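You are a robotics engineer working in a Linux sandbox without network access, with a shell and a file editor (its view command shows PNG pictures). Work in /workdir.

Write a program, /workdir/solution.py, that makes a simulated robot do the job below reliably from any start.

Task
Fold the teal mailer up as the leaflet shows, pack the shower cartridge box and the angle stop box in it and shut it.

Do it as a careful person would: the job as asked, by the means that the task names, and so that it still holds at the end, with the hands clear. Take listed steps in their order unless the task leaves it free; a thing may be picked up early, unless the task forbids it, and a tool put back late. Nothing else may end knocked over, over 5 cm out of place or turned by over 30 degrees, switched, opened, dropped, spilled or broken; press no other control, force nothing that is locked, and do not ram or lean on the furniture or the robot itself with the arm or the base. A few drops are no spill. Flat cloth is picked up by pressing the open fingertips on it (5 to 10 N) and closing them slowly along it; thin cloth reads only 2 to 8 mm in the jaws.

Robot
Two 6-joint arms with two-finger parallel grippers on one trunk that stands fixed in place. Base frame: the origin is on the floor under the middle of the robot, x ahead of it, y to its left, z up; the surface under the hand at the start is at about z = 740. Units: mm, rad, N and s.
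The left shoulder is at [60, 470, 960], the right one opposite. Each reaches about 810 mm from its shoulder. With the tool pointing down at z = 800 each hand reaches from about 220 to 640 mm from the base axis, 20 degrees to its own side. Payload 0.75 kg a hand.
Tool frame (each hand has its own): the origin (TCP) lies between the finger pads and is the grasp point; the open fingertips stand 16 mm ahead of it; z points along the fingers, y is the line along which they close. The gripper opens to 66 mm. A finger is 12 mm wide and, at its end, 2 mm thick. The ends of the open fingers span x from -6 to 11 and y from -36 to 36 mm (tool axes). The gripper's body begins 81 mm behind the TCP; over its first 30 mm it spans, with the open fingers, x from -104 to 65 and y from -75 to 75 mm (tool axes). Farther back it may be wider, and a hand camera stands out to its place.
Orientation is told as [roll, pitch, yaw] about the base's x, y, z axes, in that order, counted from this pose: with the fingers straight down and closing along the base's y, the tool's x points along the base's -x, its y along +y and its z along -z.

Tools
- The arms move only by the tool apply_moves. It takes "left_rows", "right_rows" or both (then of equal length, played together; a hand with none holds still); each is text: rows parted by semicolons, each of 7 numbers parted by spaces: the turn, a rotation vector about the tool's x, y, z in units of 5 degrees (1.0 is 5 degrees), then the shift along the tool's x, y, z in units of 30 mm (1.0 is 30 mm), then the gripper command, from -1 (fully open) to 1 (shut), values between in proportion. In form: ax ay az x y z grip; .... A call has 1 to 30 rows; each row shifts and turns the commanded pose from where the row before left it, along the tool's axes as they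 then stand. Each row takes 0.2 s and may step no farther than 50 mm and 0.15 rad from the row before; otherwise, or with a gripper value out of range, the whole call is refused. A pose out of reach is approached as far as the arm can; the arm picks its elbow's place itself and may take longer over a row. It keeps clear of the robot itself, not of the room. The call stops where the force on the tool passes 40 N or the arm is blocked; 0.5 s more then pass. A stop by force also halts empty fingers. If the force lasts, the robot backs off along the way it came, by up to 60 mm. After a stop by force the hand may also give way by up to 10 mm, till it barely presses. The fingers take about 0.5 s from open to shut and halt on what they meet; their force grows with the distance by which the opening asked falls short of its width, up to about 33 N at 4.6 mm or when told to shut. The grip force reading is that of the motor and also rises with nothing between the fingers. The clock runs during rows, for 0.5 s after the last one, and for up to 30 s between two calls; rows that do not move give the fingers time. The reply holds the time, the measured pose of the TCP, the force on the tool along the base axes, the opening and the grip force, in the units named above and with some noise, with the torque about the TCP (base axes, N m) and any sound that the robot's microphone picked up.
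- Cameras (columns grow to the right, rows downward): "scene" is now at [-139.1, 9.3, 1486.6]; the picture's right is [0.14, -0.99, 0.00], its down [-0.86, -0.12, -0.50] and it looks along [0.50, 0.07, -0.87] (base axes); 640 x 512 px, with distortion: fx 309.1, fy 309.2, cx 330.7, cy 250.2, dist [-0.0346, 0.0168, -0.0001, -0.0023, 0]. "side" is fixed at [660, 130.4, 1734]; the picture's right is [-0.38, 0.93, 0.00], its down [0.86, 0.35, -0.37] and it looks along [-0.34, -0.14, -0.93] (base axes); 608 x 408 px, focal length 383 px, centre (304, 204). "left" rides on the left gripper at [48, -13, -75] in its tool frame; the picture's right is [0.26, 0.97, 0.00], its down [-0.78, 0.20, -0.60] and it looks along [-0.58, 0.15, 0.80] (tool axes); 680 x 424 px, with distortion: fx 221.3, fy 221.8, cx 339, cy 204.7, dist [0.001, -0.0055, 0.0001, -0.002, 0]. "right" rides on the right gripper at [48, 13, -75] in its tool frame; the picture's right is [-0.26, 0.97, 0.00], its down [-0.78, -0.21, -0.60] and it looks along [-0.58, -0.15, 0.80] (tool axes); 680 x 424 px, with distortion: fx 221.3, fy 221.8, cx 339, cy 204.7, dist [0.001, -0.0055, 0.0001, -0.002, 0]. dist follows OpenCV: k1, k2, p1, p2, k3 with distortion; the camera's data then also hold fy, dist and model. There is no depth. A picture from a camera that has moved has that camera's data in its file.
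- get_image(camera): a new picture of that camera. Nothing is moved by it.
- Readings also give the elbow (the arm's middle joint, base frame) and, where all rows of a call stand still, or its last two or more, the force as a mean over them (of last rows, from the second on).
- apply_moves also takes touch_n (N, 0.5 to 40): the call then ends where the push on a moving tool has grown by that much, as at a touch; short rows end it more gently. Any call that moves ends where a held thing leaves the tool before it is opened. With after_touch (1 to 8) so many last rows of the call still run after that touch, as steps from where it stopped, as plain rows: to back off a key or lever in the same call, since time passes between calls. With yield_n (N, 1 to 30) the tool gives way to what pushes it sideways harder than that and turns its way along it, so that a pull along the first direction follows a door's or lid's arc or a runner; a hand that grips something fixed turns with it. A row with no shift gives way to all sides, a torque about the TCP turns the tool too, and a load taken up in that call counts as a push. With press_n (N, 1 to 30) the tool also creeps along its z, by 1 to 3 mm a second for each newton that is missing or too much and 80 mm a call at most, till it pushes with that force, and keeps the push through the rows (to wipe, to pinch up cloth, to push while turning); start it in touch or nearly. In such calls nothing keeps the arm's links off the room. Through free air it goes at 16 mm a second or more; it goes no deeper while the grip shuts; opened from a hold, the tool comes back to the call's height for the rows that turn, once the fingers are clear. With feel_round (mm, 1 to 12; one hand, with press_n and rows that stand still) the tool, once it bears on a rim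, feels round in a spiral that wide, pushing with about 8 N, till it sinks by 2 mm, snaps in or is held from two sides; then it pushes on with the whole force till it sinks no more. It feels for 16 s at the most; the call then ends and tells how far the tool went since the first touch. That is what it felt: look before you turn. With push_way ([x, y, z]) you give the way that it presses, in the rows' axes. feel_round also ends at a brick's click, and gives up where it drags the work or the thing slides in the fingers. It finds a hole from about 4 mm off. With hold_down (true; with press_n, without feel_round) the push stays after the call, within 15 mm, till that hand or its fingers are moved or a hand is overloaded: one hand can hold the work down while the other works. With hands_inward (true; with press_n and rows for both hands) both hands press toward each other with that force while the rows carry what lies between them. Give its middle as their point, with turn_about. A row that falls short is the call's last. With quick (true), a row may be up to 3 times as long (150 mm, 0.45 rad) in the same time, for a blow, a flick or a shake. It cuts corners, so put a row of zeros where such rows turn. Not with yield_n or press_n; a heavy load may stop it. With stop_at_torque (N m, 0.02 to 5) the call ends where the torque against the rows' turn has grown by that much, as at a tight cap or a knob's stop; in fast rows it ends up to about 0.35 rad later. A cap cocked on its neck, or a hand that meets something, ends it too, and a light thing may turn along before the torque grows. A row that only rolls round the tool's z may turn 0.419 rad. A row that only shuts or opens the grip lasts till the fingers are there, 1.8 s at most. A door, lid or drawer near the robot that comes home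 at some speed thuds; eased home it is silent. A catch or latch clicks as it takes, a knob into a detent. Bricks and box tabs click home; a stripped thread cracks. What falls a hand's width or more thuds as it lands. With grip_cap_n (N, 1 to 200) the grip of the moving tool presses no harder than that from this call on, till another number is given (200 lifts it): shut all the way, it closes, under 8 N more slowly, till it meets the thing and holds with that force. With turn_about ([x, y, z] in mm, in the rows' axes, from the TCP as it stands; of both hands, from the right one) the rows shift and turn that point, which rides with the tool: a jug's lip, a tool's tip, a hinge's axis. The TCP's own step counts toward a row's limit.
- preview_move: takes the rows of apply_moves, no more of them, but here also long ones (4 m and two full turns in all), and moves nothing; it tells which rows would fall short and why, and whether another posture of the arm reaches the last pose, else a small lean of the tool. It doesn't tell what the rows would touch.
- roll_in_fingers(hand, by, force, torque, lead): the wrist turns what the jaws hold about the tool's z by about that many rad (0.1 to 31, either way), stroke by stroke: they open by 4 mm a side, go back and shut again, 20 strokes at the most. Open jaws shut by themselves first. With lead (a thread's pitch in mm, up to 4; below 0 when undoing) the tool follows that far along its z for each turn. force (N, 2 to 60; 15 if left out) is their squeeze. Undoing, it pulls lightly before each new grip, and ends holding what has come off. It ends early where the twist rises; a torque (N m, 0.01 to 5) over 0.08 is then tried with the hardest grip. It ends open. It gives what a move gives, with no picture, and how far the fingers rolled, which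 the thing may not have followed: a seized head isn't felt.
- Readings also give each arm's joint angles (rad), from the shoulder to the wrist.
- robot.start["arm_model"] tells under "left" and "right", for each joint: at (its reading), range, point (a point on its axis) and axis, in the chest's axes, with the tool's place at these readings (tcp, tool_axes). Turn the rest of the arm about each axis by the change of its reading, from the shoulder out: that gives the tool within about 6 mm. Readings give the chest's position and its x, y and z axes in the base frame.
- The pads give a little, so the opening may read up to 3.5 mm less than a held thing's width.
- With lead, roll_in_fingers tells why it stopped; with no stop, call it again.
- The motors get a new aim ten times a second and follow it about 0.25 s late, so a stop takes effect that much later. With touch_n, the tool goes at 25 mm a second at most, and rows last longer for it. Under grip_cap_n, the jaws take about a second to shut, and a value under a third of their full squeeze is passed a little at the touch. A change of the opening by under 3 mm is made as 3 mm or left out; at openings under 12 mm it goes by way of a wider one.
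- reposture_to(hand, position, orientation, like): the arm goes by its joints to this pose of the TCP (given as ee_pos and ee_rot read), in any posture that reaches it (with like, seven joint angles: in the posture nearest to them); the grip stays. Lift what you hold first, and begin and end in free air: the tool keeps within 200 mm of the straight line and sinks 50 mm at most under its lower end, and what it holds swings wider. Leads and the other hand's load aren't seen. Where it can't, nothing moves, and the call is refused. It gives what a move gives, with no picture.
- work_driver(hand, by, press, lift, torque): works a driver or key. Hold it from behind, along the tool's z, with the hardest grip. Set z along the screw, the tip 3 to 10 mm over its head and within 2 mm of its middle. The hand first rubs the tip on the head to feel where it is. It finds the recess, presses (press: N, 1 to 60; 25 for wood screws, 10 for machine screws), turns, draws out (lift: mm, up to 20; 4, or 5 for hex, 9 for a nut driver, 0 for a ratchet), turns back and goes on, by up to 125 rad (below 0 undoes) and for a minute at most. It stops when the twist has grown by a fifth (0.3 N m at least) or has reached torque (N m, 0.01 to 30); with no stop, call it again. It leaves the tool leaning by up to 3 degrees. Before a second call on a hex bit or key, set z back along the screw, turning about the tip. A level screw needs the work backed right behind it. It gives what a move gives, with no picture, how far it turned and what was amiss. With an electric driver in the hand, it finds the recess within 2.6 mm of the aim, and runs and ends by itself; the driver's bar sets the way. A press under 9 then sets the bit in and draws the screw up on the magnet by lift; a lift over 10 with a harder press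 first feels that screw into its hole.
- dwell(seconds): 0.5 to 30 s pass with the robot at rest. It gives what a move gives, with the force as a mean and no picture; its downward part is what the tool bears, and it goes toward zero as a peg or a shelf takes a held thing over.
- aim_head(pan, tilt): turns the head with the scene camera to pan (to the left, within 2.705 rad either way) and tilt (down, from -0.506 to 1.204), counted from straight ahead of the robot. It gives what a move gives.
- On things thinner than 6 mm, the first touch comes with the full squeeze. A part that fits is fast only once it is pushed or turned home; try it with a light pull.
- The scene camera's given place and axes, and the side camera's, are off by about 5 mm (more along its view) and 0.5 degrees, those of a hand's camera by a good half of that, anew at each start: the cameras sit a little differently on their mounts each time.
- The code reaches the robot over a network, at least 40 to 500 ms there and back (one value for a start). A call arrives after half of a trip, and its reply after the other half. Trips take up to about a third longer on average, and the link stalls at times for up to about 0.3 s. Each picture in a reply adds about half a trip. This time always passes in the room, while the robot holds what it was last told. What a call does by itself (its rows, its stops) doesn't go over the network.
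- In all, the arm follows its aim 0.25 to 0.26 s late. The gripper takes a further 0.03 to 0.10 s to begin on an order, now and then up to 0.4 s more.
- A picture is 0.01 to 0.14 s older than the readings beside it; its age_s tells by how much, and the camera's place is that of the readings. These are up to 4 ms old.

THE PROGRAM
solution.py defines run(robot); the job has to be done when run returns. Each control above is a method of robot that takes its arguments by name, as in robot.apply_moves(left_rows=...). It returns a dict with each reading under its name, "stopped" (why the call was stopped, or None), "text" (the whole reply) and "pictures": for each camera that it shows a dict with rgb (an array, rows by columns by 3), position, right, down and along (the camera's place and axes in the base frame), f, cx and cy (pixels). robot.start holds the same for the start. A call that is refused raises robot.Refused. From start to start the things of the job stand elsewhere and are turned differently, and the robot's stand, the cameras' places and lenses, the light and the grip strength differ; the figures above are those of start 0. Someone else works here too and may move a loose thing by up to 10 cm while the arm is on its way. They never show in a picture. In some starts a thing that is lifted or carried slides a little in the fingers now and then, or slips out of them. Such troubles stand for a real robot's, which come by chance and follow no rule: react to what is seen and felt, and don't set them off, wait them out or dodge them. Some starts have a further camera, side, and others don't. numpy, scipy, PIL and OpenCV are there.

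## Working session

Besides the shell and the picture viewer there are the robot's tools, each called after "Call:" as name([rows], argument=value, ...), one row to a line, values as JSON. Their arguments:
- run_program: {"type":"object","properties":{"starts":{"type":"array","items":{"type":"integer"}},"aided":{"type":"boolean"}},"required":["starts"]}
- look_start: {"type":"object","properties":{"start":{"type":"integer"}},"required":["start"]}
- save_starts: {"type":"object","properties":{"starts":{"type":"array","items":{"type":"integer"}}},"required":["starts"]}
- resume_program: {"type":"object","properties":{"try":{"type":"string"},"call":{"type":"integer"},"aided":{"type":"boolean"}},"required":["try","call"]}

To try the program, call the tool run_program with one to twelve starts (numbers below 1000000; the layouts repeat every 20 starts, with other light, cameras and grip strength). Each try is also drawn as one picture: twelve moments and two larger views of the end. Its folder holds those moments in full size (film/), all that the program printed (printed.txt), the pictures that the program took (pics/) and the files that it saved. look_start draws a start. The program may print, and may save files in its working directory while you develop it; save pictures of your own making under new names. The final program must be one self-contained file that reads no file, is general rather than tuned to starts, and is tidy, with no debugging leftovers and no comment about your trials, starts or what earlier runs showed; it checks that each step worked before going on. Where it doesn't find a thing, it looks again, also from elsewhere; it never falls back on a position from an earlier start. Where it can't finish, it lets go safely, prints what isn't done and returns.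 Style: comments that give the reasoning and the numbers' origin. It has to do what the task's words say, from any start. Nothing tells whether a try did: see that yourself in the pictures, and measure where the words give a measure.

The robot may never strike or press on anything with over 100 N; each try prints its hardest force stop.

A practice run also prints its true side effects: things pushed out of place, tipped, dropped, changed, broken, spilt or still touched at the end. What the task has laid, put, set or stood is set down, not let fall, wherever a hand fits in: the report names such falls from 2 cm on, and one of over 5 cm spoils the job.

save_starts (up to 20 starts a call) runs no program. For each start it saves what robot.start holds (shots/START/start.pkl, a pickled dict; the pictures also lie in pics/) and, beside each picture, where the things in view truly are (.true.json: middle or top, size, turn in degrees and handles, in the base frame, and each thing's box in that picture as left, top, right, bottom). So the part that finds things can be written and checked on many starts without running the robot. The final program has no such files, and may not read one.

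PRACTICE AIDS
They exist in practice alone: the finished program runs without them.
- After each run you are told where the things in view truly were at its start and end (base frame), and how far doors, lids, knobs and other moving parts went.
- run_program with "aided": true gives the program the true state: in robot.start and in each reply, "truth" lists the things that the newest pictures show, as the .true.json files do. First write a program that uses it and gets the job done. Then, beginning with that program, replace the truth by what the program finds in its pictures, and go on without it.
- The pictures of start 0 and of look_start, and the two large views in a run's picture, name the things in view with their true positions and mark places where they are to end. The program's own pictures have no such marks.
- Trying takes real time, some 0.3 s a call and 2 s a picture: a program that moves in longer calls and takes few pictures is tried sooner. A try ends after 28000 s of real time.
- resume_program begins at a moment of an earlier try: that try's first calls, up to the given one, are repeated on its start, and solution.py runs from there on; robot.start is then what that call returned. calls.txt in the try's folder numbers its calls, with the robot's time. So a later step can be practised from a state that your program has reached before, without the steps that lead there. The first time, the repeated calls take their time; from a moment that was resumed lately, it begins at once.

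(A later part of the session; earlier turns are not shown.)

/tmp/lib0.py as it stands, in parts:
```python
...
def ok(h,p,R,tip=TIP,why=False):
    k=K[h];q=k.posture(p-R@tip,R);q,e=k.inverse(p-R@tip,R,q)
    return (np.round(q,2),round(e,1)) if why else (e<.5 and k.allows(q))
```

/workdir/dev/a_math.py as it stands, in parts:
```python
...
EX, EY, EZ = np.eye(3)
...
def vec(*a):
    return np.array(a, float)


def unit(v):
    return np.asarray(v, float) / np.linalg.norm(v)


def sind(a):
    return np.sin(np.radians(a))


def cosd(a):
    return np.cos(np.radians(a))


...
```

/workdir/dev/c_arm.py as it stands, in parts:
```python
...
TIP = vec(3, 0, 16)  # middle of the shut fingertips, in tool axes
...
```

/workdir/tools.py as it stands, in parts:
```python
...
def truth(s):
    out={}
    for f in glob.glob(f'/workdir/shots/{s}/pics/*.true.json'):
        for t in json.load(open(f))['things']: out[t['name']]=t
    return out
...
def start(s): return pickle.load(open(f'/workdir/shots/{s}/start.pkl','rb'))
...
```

View /workdir/runs/051_start5/film.png

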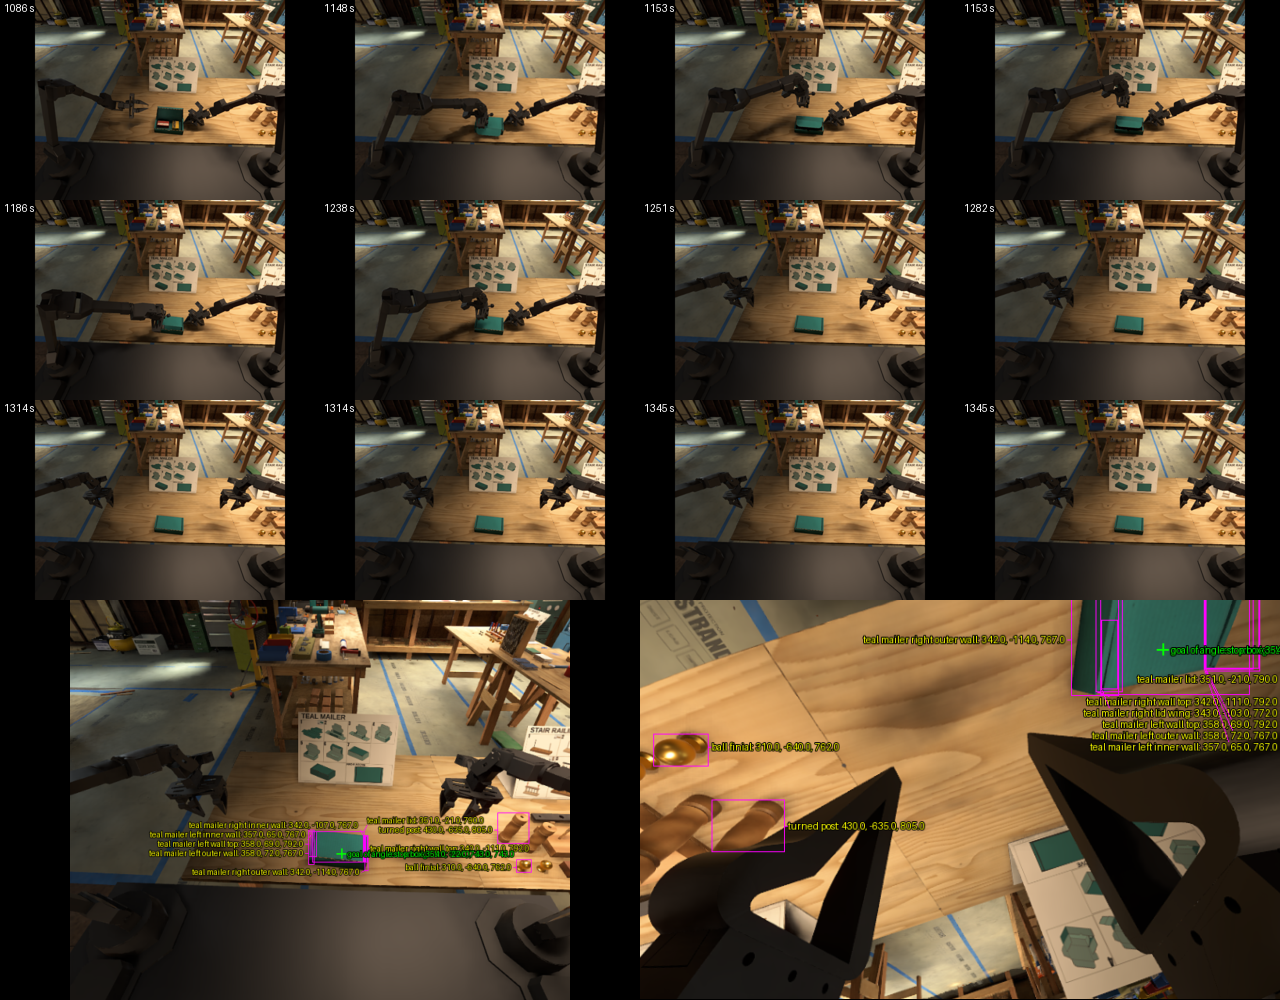

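```bash
cd /workdir; cp -r dev old/dev_051; for i in 8 9 10 11 12 13 14 15 16; do echo "== x$i"; cat dev/x$i.py; done
```

```text
== x8
def main(b):
    S=b.sight;L,R=b.arms
    b.S['verbose']=1
    X,Y,Z=S.axes()
    F=Flap('front','front',(-35,-102),(0,-1),4,{})
    B=Flap('back','tuck',(-20,247),(0,1),1.1,{'lid':15,'tuck':4})
    if b.n<=96:
        b.pin(L,-35,-33,-Y,45,12)
        b.prise(R,L,F,42,8)
        S.loosen(2,1);S.look('right','left')
        b.lift_off(L,by=15);b.pin(L,-35,0,-Y,42,10)
        S.loosen(2,1);S.look('right','left')
        b.carry(R,F,[F.shape(S,a) for a in np.linspace(S.angle('front'),104,13)[1:]])
        b.say('L',L)
        R.fly([dict(p=R.p-Y*25,step=8),dict(p=R.p-Y*50+Z*50)]);b.lift_off(L)
        S.expect('front',86,8);S.loosen(3,2);S.look('right','left','scene');b.say('front')
    X,Y,Z=S.axes()
    L.fly([dict(p=S.point(-20,250,70))])
    b.pin(R,-20,15,Y,60,9)
    b.prise(L,R,B,38,5)
    S.loosen(2,1);S.expect('lid',0,4);S.look('right','left')
    b.carry(L,B,[B.shape(S,a) for a in np.linspace(S.angle('back'),88,13)[1:]]);b.say('R',R)
    L.fly([dict(p=L.p+Y*70,step=12),dict(p=L.p+Y*130)]);b.say('off',L,R)
    b.lift_off(R)
    S.expect('back',70,8);S.expect('lid',0,5);S.loosen(3,2);S.look('right','left','scene');b.say('back')
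== x9
def main(b):
    S=b.sight;L,R=b.arms
    b.S['verbose']=0
    X,Y,Z=S.axes()
    F=Flap('front','front',(-35,-102),(0,-1),4,{})
    B=Flap('back','tuck',(-20,247),(0,1),1.1,{'lid':15,'tuck':4})
    def test(a,h,fl,dip,T,tops):
        b.adopt()
        for k in ('front','back','lid','tuck'): S.expect(k,0,1)
        a.work_with(TIP-EY*a.side*20);z=2*cosd(dip)
        e,Q=S.posed(fl.last,fl.edge+z*EZ,{});out=Q@fl.out
        a.fly(a.swing_way(e+out*12+25*EZ,slant(-out,dip,a.side),opening=40))
        a.fly([dict(p=e+out*9+4*EZ)],within=1.5)
        a.follow([dict(p=e+out*9,force=-4*EZ,step=2),dict(p=e,force=-4*EZ-3*out,step=3)])
        b.play({a:[dict(force=-T*out-3*EZ,n=2)],h:[dict(force=h.force[2]*EZ+.4*T*out,n=2)]})
        d=a.where()-e;o=f'{fl.crease} d{dip} T{T}: in{-d@out:.1f} z{d[2]:.1f} a{b.tang(fl.crease):.1f}'
        for t in tops:
            an,load=fl.shape(S,t);p,Q=S.posed(fl.last,fl.edge+z*EZ,an)
            a.follow([dict(p=p,force=Q@(fl.lift*load*EZ-T*fl.out))])
            tr=b.truth();pt,Qt=S.posed(fl.last,fl.edge,{k:tr[k] for k in ('front','back','lid','tuck')})
            d=Qt.T@(a.where()-pt);f=Qt.T@a.felt()
            o+=f"\n    {t}: "+' '.join('%.1f'%tr[k] for k in [fl.crease,*fl.bows])+f' in{-d@fl.out:.1f} up{d[2]:.1f} F{f@fl.out:.0f} f{-f[2]:.0f}'
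            if d[2]>5: break
        print(o,b.tr())
        b.play({a:[dict(p=e+out*5+EZ*12,force=0*EZ,n=2),dict(p=e+out*20+EZ*20)],h:[dict(force=h.force[2]*EZ)]})
    b.pin(R,-20,15,Y,55,10)
    for dip,T in ((80,5),(90,7),(75,9)): test(L,R,B,dip,T,(3,6,9,12,14,16,18))
    b.lift_off(R);R.fly([dict(p=S.point(-35,-120,60))])
    b.pin(L,-35,-33,-Y,45,12)
    for dip,T in ((85,9),(65,9),(55,9)): test(R,L,F,dip,T,(3,6,9,12,15,18))
    b.lift_off(L)
== x10
def main(b):
    S=b.sight;L,R=b.arms
    b.S['verbose']=0
    X,Y,Z=S.axes()
    F=Flap('front','front',(-35,-102),(0,-1),4,{})
    B=Flap('back','tuck',(-20,247),(0,1),1.1,{'lid':15,'tuck':4})
    def test(a,h,fl,T,H,dip=82):
        b.adopt()
        for k in ('front','back','lid','tuck'): S.expect(k,0,1)
        a.work_with(TIP-EY*a.side*22.5);z=2*cosd(dip)
        e,Q=S.posed(fl.last,fl.edge+z*EZ,{});out=Q@fl.out
        a.fly(a.swing_way(e-out*8+25*EZ,slant(-out,70,a.side),opening=45))
        a.follow([dict(p=e-out*8+2*EZ,force=-4*EZ,step=5)]);a.fly([dict(p=a.p+12*EZ)])
        a.fly([dict(p=e+out*9+12*EZ),dict(p=e+out*9+4*EZ,R=slant(-out,dip,a.side))],within=1.5)
        a.follow([dict(p=e+out*9,force=-5*EZ,step=2),dict(p=e,force=-5*EZ-4*out,step=3)])
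        b.play({a:[dict(force=-T*out-4*EZ,n=2)],h:[dict(force=h.force[2]*EZ+.4*T*out,n=2)]})
        d=a.where()-e;o=f'{fl.crease} T{T} H{H}: in{-d@out:.1f} z{d[2]:.1f} a{b.tang(fl.last):.1f}'
        for dp in (dip,70,58,46,38):
            a.follow([dict(p=e+H*EZ,force=-T*out,R=slant(-out,dp,a.side),n=2)])
            tr=b.truth();d=a.where()-e;f=a.felt()
            o+=f"\n    {dp}: "+' '.join('%.1f'%tr[k] for k in ('front','back','lid','tuck'))+f' in{-d@out:.1f} z{d[2]:.1f} F{f@out:.0f}'
        print(o,b.tr())
        b.play({a:[dict(p=e+out*10+EZ*(H+2),force=0*EZ,n=2),dict(p=e+out*25+EZ*20)],h:[dict(force=h.force[2]*EZ)]})
    b.pin(R,-20,15,Y,55,10)
    for T,H in ((5,10),(8,10),(7,20)): test(L,R,B,T,H)
    b.lift_off(R);R.fly([dict(p=S.point(-35,-120,60))])
    b.pin(L,-35,70,-Y,55,10)
    for T,H in ((5,10),(8,10)): test(R,L,F,T,H)
    b.lift_off(L,by=15);b.pin(L,-35,-10,-Y,45,11)
    for T,H in ((7,6),): test(R,L,F,T,H)
    b.lift_off(L)
== x11
def main(b):
    S=b.sight;L,R=b.arms
    b.S['verbose']=0
    X,Y,Z=S.axes()
    F=Flap('front','front',(-35,-102),(0,-1),4,{})
    def shove(a,h,fl,dip,skew,down,T,H=0):
        b.adopt()
        for k in ('front','back','lid','tuck'): S.expect(k,0,1)
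        e,Q=S.posed(fl.last,fl.edge,{});out=Q@fl.out
        Rt=slant(-out,dip,a.side);tip=TIP-EY*a.side*22.5
        if skew:
            sg=np.sign(np.cross(Z,out)@Rt[:,0])   # +x corner lies toward Z x out
            Rt=rot(Z,skew)@rot(out,-3*np.sign(skew))@Rt
            c=max((6*EX,-6*EX),key=lambda c:-(Rt@c)@out);tip=tip+c
            assert (Rt@c)[2]<0
        a.work_with(tip);a0=b.tang(fl.last)
        a.fly([dict(p=e+out*9+5*EZ,R=Rt,opening=45)],within=1.5)
        a.follow([dict(p=e+out*9,force=-down*EZ,step=2),dict(p=e,force=-down*EZ-.7*down*out,step=3)])
        b.play({a:[dict(force=-(T+(0 if H else .6*down))*out-down*EZ,n=2)]+([dict(p=e+H*EZ,force=-T*out,n=2)] if H else [{}]),h:[dict(force=h.force[2]*EZ+.4*T*out,n=2)]})
        d=a.where()-e;o=f'd{dip} s{skew} down{down} T{T} H{H}: was {a0:.1f} in{-d@out:.1f} z{d[2]:.1f} a{b.tang(fl.last):.1f} F{S.axes()@a.felt()}'
        b.play({a:[dict(force=0*EZ,n=2),dict(p=e+out*10+EZ*(H+2),n=3)],h:[dict(force=h.force[2]*EZ)]})
        print(o,'->%.1f'%b.tang(fl.last))
    b.pin(L,-35,-5,-Y,45,12)
    R.work_with(TIP-EY*22.5);R.fly(R.swing_way(S.point(-35,-115,30),slant(Y,60,1),opening=45))
    shove(R,L,F,60,15,10,5);shove(R,L,F,68,15,10,5)
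    for dip,skew in ((50,0),(50,15),(57,0),(57,15),(64,0),(64,15),(71,15),(43,15)):
        if b.tang('front')<.65: shove(R,L,F,78,0,4,6,6)
        shove(R,L,F,dip,skew,5,5)
    b.lift_off(L)
== x12
def main(b):
    S=b.sight;L,R=b.arms
    b.S['verbose']=0
    def pinch(a,panel,edge,out,cap,press,h0,lifts,span=57):
        b.adopt()
        for k in PANELS:
            if k!='floor': S.expect(k,0,1)
        e=S.point(*edge,0);out=vec(*out,0)@S.axes();ax=np.cross(out,EZ)
        def Rt(h): return rot(ax,np.degrees(np.arcsin((h-CARD)/span)))@slant(-out,90,a.side)
        a.work_with(TIP+EY*a.side*span/2)
        p=e-out*span+CARD*EZ
        a.fly(a.swing_way(p+out*3+25*EZ,Rt(h0),opening=span+6))
        a.fly([dict(p=p+out*3+6*EZ)],within=1.2)
        a.follow([dict(p=p+out*3,force=-2*EZ,step=3),dict(force=-press*EZ,n=2)])
        o=f'{panel} cap{cap} N{press} h0 {h0}: z{a.where()[2]-TABLE:.1f} F{a.felt()[2]:.0f}'
        a.follow([dict(p=p,opening=0,n=6)],grip_cap_n=cap)
        o+=f' w{a.gap():.1f} g{b.reading[a.hand+"_finger_force"]:.1f} |'
        for h in lifts:
            a.follow([dict(R=Rt(h),n=2)])
            P,Q=a.true_pose();z=(P+Q@(TIP-EY*a.side*a.gap()/2))[2]-TABLE
            o+=f' {h}({z:.1f}):{b.tang(panel):.1f} w{a.gap():.0f}'
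            if a.gap()<span-14: break
        a.follow([dict(force=-2*EZ,n=2),dict(opening=span+6,n=3)],grip_cap_n=200)
        a.fly([dict(p=a.p+25*EZ,step=8)])
        print(o,'->%.1f'%b.tang(panel),b.tr())
    b.park(L)
    for cap,press,h0 in ((5,9,.3),(5,9,-1),(7,11,0),(3.5,7,0)):
        pinch(R,'front',(-40,-102),(0,-1),cap,press,h0,(3,5,7,10,14,20))
    pinch(R,'front ear left',(-136.2,-71),(-1,0),5,9,0,(3,6,10,15,20,26,32))
    pinch(R,'front ear right',(136.2,-71),(1,0),3.5,7,0,(3,6,10,15,20,26,32))
== x13
def main(b):
    S=b.sight;L,R=b.arms
    b.S['verbose']=0
    D='DRY' in globals()
    def go(panel,x,y,out,length,ends,dry):
        b.S['panel']=panel
        for k in range(4):
            b.adopt();X,Y,Z=S.axes()
            a=b.tang(panel) if not D else dry[k]
            if a>ends[-1]-30: break
            end=ends[0] if a<5 else ends[1] if a<33 else ends[2]
            b.pinch(R,S.point(x,y,0),out*Y,length,max(a,0),end,back=4 if end>90 else 6)
    b.S['up']=1
    go('front',68,-51.5,-1,50.5,(40,60,112),(0,9,38,90))
    b.S['up']=-1
    go('back',101,51.5,1,48,(40,60),(0,9,38,90))
    b.say('end')
== x14
def main(b):
    S=b.sight;L,R=b.arms
    b.S['verbose']=0
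    D='DRY' in globals()
    b.S['panel']='front'
    for end,dry,sq in ((80,30,(9,12)),(108,45,(12,16)),(120,60,(14,20)),(128,70,(14,25))):
        b.adopt();X,Y,Z=S.axes()
        b.pinch(R,S.point(76,-51.5,0),-Y,50.5,b.tang('front') if not D else dry,end,sq,back=4 if end>100 else 6)
    b.say('end')
== x15
def main(b):
    S=b.sight;L,R=b.arms
    b.S['verbose']=0
    for A,H in ((L,R),):
        s=A.side;e=END[s];b.S['panel']='outer'+e
        X,Y,_=S.axes()
        b.pinch(A,S.point(s*148,-22,0),X*s,51.8,0,36,up=-s)
        b.sync(**{'outer'+e:2,'rim'+e:2,'inner'+e:8})
        b.pin(H,-s*45,-22,X*s,72,15,-1)
        b.raise_side(A,H);b.sync(**{'outer'+e:54})
        b.roll_side(A,H);b.sync(**{'outer'+e:90,'rim'+e:85,'inner'+e:95})
    b.park(L,R);b.sync()
== x16
def main(b):
    S=b.sight;L,R=b.arms
    b.S['verbose']=0
    for top,hold in ((112,28),(150,0),(150,20)):
        b.adopt();b.push_front(R,L,top,hold)
        b.call('dwell',seconds=5);b.call('get_image',camera='scene');print(b.tr())
        if b.T['teal mailer']['tilt']>3: break
```

```bash
cd /workdir && cat /tmp/lib0.py; python3 - <<'E'
from tools import *
for s in range(20):
    t=truth(s);m=t['teal mailer']
    print(s,m['centre'][:2],m['yaw'],[(t[k]['centre'][:2],t[k]['yaw'],t[k]['size']) for k in ('shower cartridge box','angle stop box')],'side' in start(s)['pictures'],[k for k in t if 'mailer' not in k and 'box' not in k][:0])
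E
for r in 028 034 035 036 041 044 045 046 047; do echo "== $r"; sed -n '/^def main/,/^SNAP/p' runs/$r*/solution.py | grep -v ^SNAP | tail -n +4; done
```

```text
import sys;sys.path.insert(0,'/workdir')
from tools import *
for f in ('a_math','b_model','c_arm'): exec(open(f'/workdir/dev/{f}.py').read())
st=start(5);K={h:Kinematics(st,h) for h in('left','right')}
def ok(h,p,R,tip=TIP,why=False):
    k=K[h];q=k.posture(p-R@tip,R);q,e=k.inverse(p-R@tip,R,q)
    return (np.round(q,2),round(e,1)) if why else (e<.5 and k.allows(q))
0 [404.0, -1.0] -122.0 [([502.0, 275.0], 131.0, [80.0, 36.0, 34.0]), ([326.0, -323.0], 99.0, [58.0, 44.0, 32.0])] True []
1 [416.0, -28.0] -24.0 [([460.0, 250.0], -22.0, [80.0, 36.0, 34.0]), ([311.0, -308.0], 32.0, [58.0, 44.0, 32.0])] True []
2 [402.0, 60.0] -75.0 [([311.0, 343.0], -133.0, [80.0, 36.0, 34.0]), ([256.0, -370.0], 118.0, [58.0, 44.0, 32.0])] True []
3 [358.0, -99.0] 19.0 [([346.0, 382.0], 163.0, [80.0, 36.0, 34.0]), ([437.0, -299.0], 116.0, [58.0, 44.0, 32.0])] True []
4 [424.0, -47.0] -151.0 [([475.0, 375.0], -70.0, [80.0, 36.0, 34.0]), ([242.0, -294.0], -167.0, [58.0, 44.0, 32.0])] True []
5 [402.0, -22.0] -88.0 [([488.0, 238.0], -36.0, [80.0, 36.0, 34.0]), ([405.0, -358.0], 173.0, [58.0, 44.0, 32.0])] True []
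6 [391.0, -81.0] -11.0 [([489.0, 262.0], -20.0, [80.0, 36.0, 34.0]), ([365.0, -397.0], -121.0, [58.0, 44.0, 32.0])] True []
7 [490.0, 40.0] 88.0 [([314.0, 315.0], -68.0, [80.0, 36.0, 34.0]), ([548.0, -311.0], -163.0, [58.0, 44.0, 32.0])] True []
8 [367.0, -35.0] -109.0 [([486.0, 309.0], -95.0, [80.0, 36.0, 34.0]), ([446.0, -330.0], -8.0, [58.0, 44.0, 32.0])] True []
9 [375.0, -78.0] 18.0 [([335.0, 304.0], -24.0, [80.0, 36.0, 34.0]), ([380.0, -305.0], 60.0, [58.0, 44.0, 32.0])] True []
10 [417.0, -20.0] -149.0 [([569.0, 288.0], -104.0, [80.0, 36.0, 34.0]), ([447.0, -310.0], 75.0, [58.0, 44.0, 32.0])] True []
11 [326.0, -75.0] -74.0 [([273.0, 240.0], -54.0, [80.0, 36.0, 34.0]), ([273.0, -314.0], -64.0, [58.0, 44.0, 32.0])] True []
12 [430.0, -68.0] -148.0 [([384.0, 278.0], 46.0, [80.0, 36.0, 34.0]), ([424.0, -353.0], 31.0, [58.0, 44.0, 32.0])] True []
13 [390.0, 57.0] 153.0 [([488.0, 237.0], 171.0, [80.0, 36.0, 34.0]), ([576.0, -293.0], 42.0, [58.0, 44.0, 32.0])] True []
14 [356.0, 101.0] 138.0 [([375.0, 328.0], 42.0, [80.0, 36.0, 34.0]), ([331.0, -380.0], -178.0, [58.0, 44.0, 32.0])] True []
15 [433.0, 12.0] 174.0 [([408.0, 243.0], 36.0, [80.0, 36.0, 34.0]), ([388.0, -328.0], 77.0, [58.0, 44.0, 32.0])] True []
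16 [424.0, -81.0] 118.0 [([331.0, 225.0], 151.0, [80.0, 36.0, 34.0]), ([532.0, -380.0], 94.0, [58.0, 44.0, 32.0])] True []
17 [425.0, -11.0] 143.0 [([545.0, 338.0], 106.0, [80.0, 36.0, 34.0]), ([374.0, -317.0], 60.0, [58.0, 44.0, 32.0])] True []
18 [443.0, 106.0] 144.0 [([368.0, 300.0], -139.0, [80.0, 36.0, 34.0]), ([496.0, -334.0], 35.0, [58.0, 44.0, 32.0])] True []
19 [430.0, -120.0] -19.0 [([469.0, 285.0], 58.0, [80.0, 36.0, 34.0]), ([503.0, -298.0], 28.0, [58.0, 44.0, 32.0])] True []
== 028
    if b.n==0:
        b.park(*b.arms);S.find_blank();b.calibrate();b.say('cal')
        b.drag_blank(vec(345,-20,TABLE),-90);b.park(*b.arms);S.look('scene');b.say('placed')
    X,Y,Z=S.axes()
    b.S['panel']='front'
    if 'DRY' not in globals(): b.adopt()
    b.pinch(R,S.point(68,-51.5,0),-Y,50.5,[(a,None) for a in (0,10,20,30,40,50,60)],7,11)
    if 'DRY' not in globals(): b.adopt()
    a=b.tang('front') if 'DRY' not in globals() else 38
    if a>20:
        b.pinch(R,S.point(68,-51.5,0),-Y,50.5,[(a,0),(a+20,15),(a+40,22),(100,26),(112,28)],10,11,back=4)
    b.say('end')
== 034
    b.sync()
    b.push_front(R,L,133,30);b.sync(front=78)
    b.start_back(R,L);b.sync(back=24)
    b.push_back(R,L,88);b.sync(back=44)
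    b.push_back(R,L,133,60);b.sync(back=78)
== 035
    b.sync()
    b.push_back(R,L,133,60);b.sync(back=78)
    b.park(L,R);b.sync()
== 036
    b.sync()
    b.push_ears(R,L);b.sync(tol=25,front_ear_right=90,back_ear_right=90)
    b.push_ears(L,R);b.sync(tol=25,front_ear_left=90,back_ear_left=90)
    b.park(L,R);b.sync()
== 041
    b.sync()
    for A,H in ((R,L),):
        s=A.side;e=END[s];b.S['panel']='inner'+e
        H.fly(b.unpin(H));b.sync()
        b.hold_ears(H);b.sync(tol=7,front=90,back=90)
        b.roll_side(A,H);b.sync(**{'outer'+e:90,'rim'+e:90,'inner'+e:90})
    b.park(L,R);b.sync()
== 044
    for A,H in ((R,L),):
        s=A.side;e=END[s];b.S['panel']='inner'+e
        b.roll_side(A,H);b.sync(**{'outer'+e:90,'rim'+e:90,'inner'+e:90})
    b.park(L,R);b.sync()
== 045
    for A,H in ((L,R),):
        s=A.side;e=END[s];b.S['panel']='outer'+e
        X,Y,_=S.axes()
        b.pinch(A,S.point(s*148,-22,0),X*s,51.8,0,36,up=-s)
        b.sync(**{'outer'+e:2,'rim'+e:2,'inner'+e:8})
        b.pin(H,-s*45,-22,X*s,72,15,-1)
        b.raise_side(A,H);b.sync(**{'outer'+e:54})
        b.roll_side(A,H);b.sync(**{'outer'+e:90,'rim'+e:85,'inner'+e:95})
    b.park(L,R);b.sync()
== 046
    for A,name,x,c in ((L,'shower cartridge box',-31,1),(R,'angle stop box',44,0)):
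        t=b.T[name];b.S['w']=t['size'][1]
        b.pick(A,t['centre'],t['yaw'],t['size'])
        b.place(A,x,S.axes()[c],t['size']);b.S['w']=0
        b.park(A);b.sync();t=b.T[name];print(name,S.axes()@(t['centre']-S.centre()),t['yaw']-S.yaw(),t['tilt'])
    for A,H in ((R,L),(L,R)):
        b.steady(H);b.fold_wing(A);b.sync(**{'wing'+END[A.side]:90})
        if A is R: H.fly(b.unpin(H));b.park(L,R)
    b.start_tuck(L);b.sync(tuck=52)
    b.crush_tuck(L);b.sync(tuck=105)
    b.shut_lid(L,R)
    b.park(L,R);b.sync()
== 047
    for A,H in ((R,L),(L,R)):
        b.steady(H,84,14);b.fold_wing(A);b.sync(**{'wing'+END[A.side]:90})
        H.fly(b.unpin(H))
        if A is R: b.park(L,R)
    b.steady(R,90,10)
    b.start_tuck(L);b.sync(tuck=52)
    b.crush_tuck(L);b.sync(tuck=105)
    b.shut_lid(L,R)
    b.park(L,R);b.sync()
```

```bash
cd /workdir && cat > /tmp/v.py <<'E'
exec(open('/tmp/lib0.py').read())
np.set_printoptions(precision=2,suppress=True,linewidth=200)
for h,s in (('left',-1),('right',1)):
    k=K[h];print(h,k.low,k.high)
    for eye in ((-70,170,240),(-40,200,200),(-90,260,120),(30,150,260),(-20,270,130),(60,240,170)):
        e=vec(353+eye[0],-s*eye[1],740+eye[2]);t=vec(360,0,760);d=unit(t-e)
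        for top in (1,-1):
            # tool z is d tilted 22 deg toward +x
            x0=unit(EZ-d*d[2])*top;z=d*cosd(22)+x0*sind(22);x=x0*cosd(22)-d*sind(22);R=np.c_[x,np.cross(z,x),z]
            p=e-R@vec(48,13*s,-75)+R@TIP
            print(eye,top,'tip',np.round(p-vec(353,0,740)),'dip %.0f'%np.degrees(np.arcsin(-z[2])),ok(h,p,R,why=True))
E
python3 /tmp/v.py
```

```text
left [-3.05 -1.82  0.03 -3.05 -1.83 -3.05] [3.05 1.22 3.11 3.05 2.2  3.05]
(-70, 170, 240) 1 tip [-57. 110. 158.] dip 28 (array([0.87, 0.1 , 2.51, 2.68, 0.58, 0.26]), np.float64(0.0))
(-70, 170, 240) -1 tip [-29. 110. 168.] dip 72 (array([ 0.9 ,  0.18,  1.84,  0.1 ,  0.81, -0.3 ]), np.float64(0.0))
(-40, 200, 200) 1 tip [-36. 128. 128.] dip 19 (array([0.6 , 0.35, 2.47, 2.29, 1.01, 0.25]), np.float64(0.0))
(-40, 200, 200) -1 tip [ -9. 124. 139.] dip 63 (array([ 0.77,  0.2 ,  1.97,  0.43,  0.62, -0.88]), np.float64(0.0))
(-90, 260, 120) 1 tip [-70. 169.  78.] dip -2 (array([ 0.59,  0.93,  2.54,  2.49,  1.88, -0.2 ]), np.float64(0.0))
(-90, 260, 120) -1 tip [-44. 173.  93.] dip 42 (array([ 0.65,  0.16,  2.51,  2.15,  0.49, -2.61]), np.float64(0.0))
(30, 150, 260) 1 tip [ 10. 105. 170.] dip 36 (array([0.52, 0.32, 1.95, 1.24, 0.93, 1.1 ]), np.float64(0.0))
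(30, 150, 260) -1 tip [ 34.  88. 179.] dip 80 (array([ 0.81,  0.47,  1.34,  0.15,  1.23, -0.96]), np.float64(0.0))
(-20, 270, 130) 1 tip [-24. 178.  85.] dip 0 (array([ 0.3 ,  0.82,  2.33,  1.97,  1.57, -0.  ]), np.float64(0.0))
(-20, 270, 130) -1 tip [  3. 175.  99.] dip 44 (array([ 0.47,  0.27,  2.24,  1.41,  0.66, -2.19]), np.float64(0.0))
(60, 240, 170) 1 tip [ 30. 162. 111.] dip 9 (array([0.26, 0.71, 1.94, 1.53, 1.41, 0.49]), np.float64(0.0))
(60, 240, 170) -1 tip [ 53. 149. 124.] dip 53 (array([ 0.49,  0.42,  1.76,  0.79,  0.94, -1.78]), np.float64(0.0))
right [-3.05 -1.82  0.03 -3.05 -1.83 -3.05] [3.05 1.22 3.11 3.05 2.2  3.05]
(-70, 170, 240) 1 tip [ -57. -110.  158.] dip 28 (array([0.87, 0.1 , 2.51, 2.69, 0.58, 0.26]), np.float64(0.0))
(-70, 170, 240) -1 tip [ -29. -110.  168.] dip 72 (array([ 0.9 ,  0.18,  1.84,  0.1 ,  0.81, -0.3 ]), np.float64(0.0))
(-40, 200, 200) 1 tip [ -36. -128.  128.] dip 19 (array([0.6 , 0.36, 2.47, 2.29, 1.01, 0.25]), np.float64(0.0))
(-40, 200, 200) -1 tip [  -9. -124.  139.] dip 63 (array([ 0.77,  0.2 ,  1.97,  0.43,  0.62, -0.88]), np.float64(0.0))
(-90, 260, 120) 1 tip [ -70. -169.   78.] dip -2 (array([ 0.59,  0.93,  2.54,  2.49,  1.88, -0.2 ]), np.float64(0.0))
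(-90, 260, 120) -1 tip [ -44. -173.   93.] dip 42 (array([ 0.65,  0.16,  2.51,  2.15,  0.49, -2.61]), np.float64(0.0))
(30, 150, 260) 1 tip [  10. -105.  170.] dip 36 (array([0.52, 0.32, 1.95, 1.24, 0.93, 1.1 ]), np.float64(0.0))
(30, 150, 260) -1 tip [ 34. -88. 179.] dip 80 (array([ 0.81,  0.47,  1.34,  0.15,  1.23, -0.96]), np.float64(0.0))
(-20, 270, 130) 1 tip [ -24. -178.   85.] dip 0 (array([ 0.3 ,  0.82,  2.33,  1.97,  1.57, -0.  ]), np.float64(0.0))
(-20, 270, 130) -1 tip [   3. -175.   99.] dip 44 (array([ 0.47,  0.27,  2.24,  1.41,  0.66, -2.2 ]), np.float64(0.0))
(60, 240, 170) 1 tip [  30. -162.  111.] dip 9 (array([0.26, 0.71, 1.94, 1.53, 1.41, 0.49]), np.float64(0.0))
(60, 240, 170) -1 tip [  53. -149.  124.] dip 53 (array([ 0.49,  0.42,  1.76,  0.79,  0.94, -1.78]), np.float64(0.0))
```

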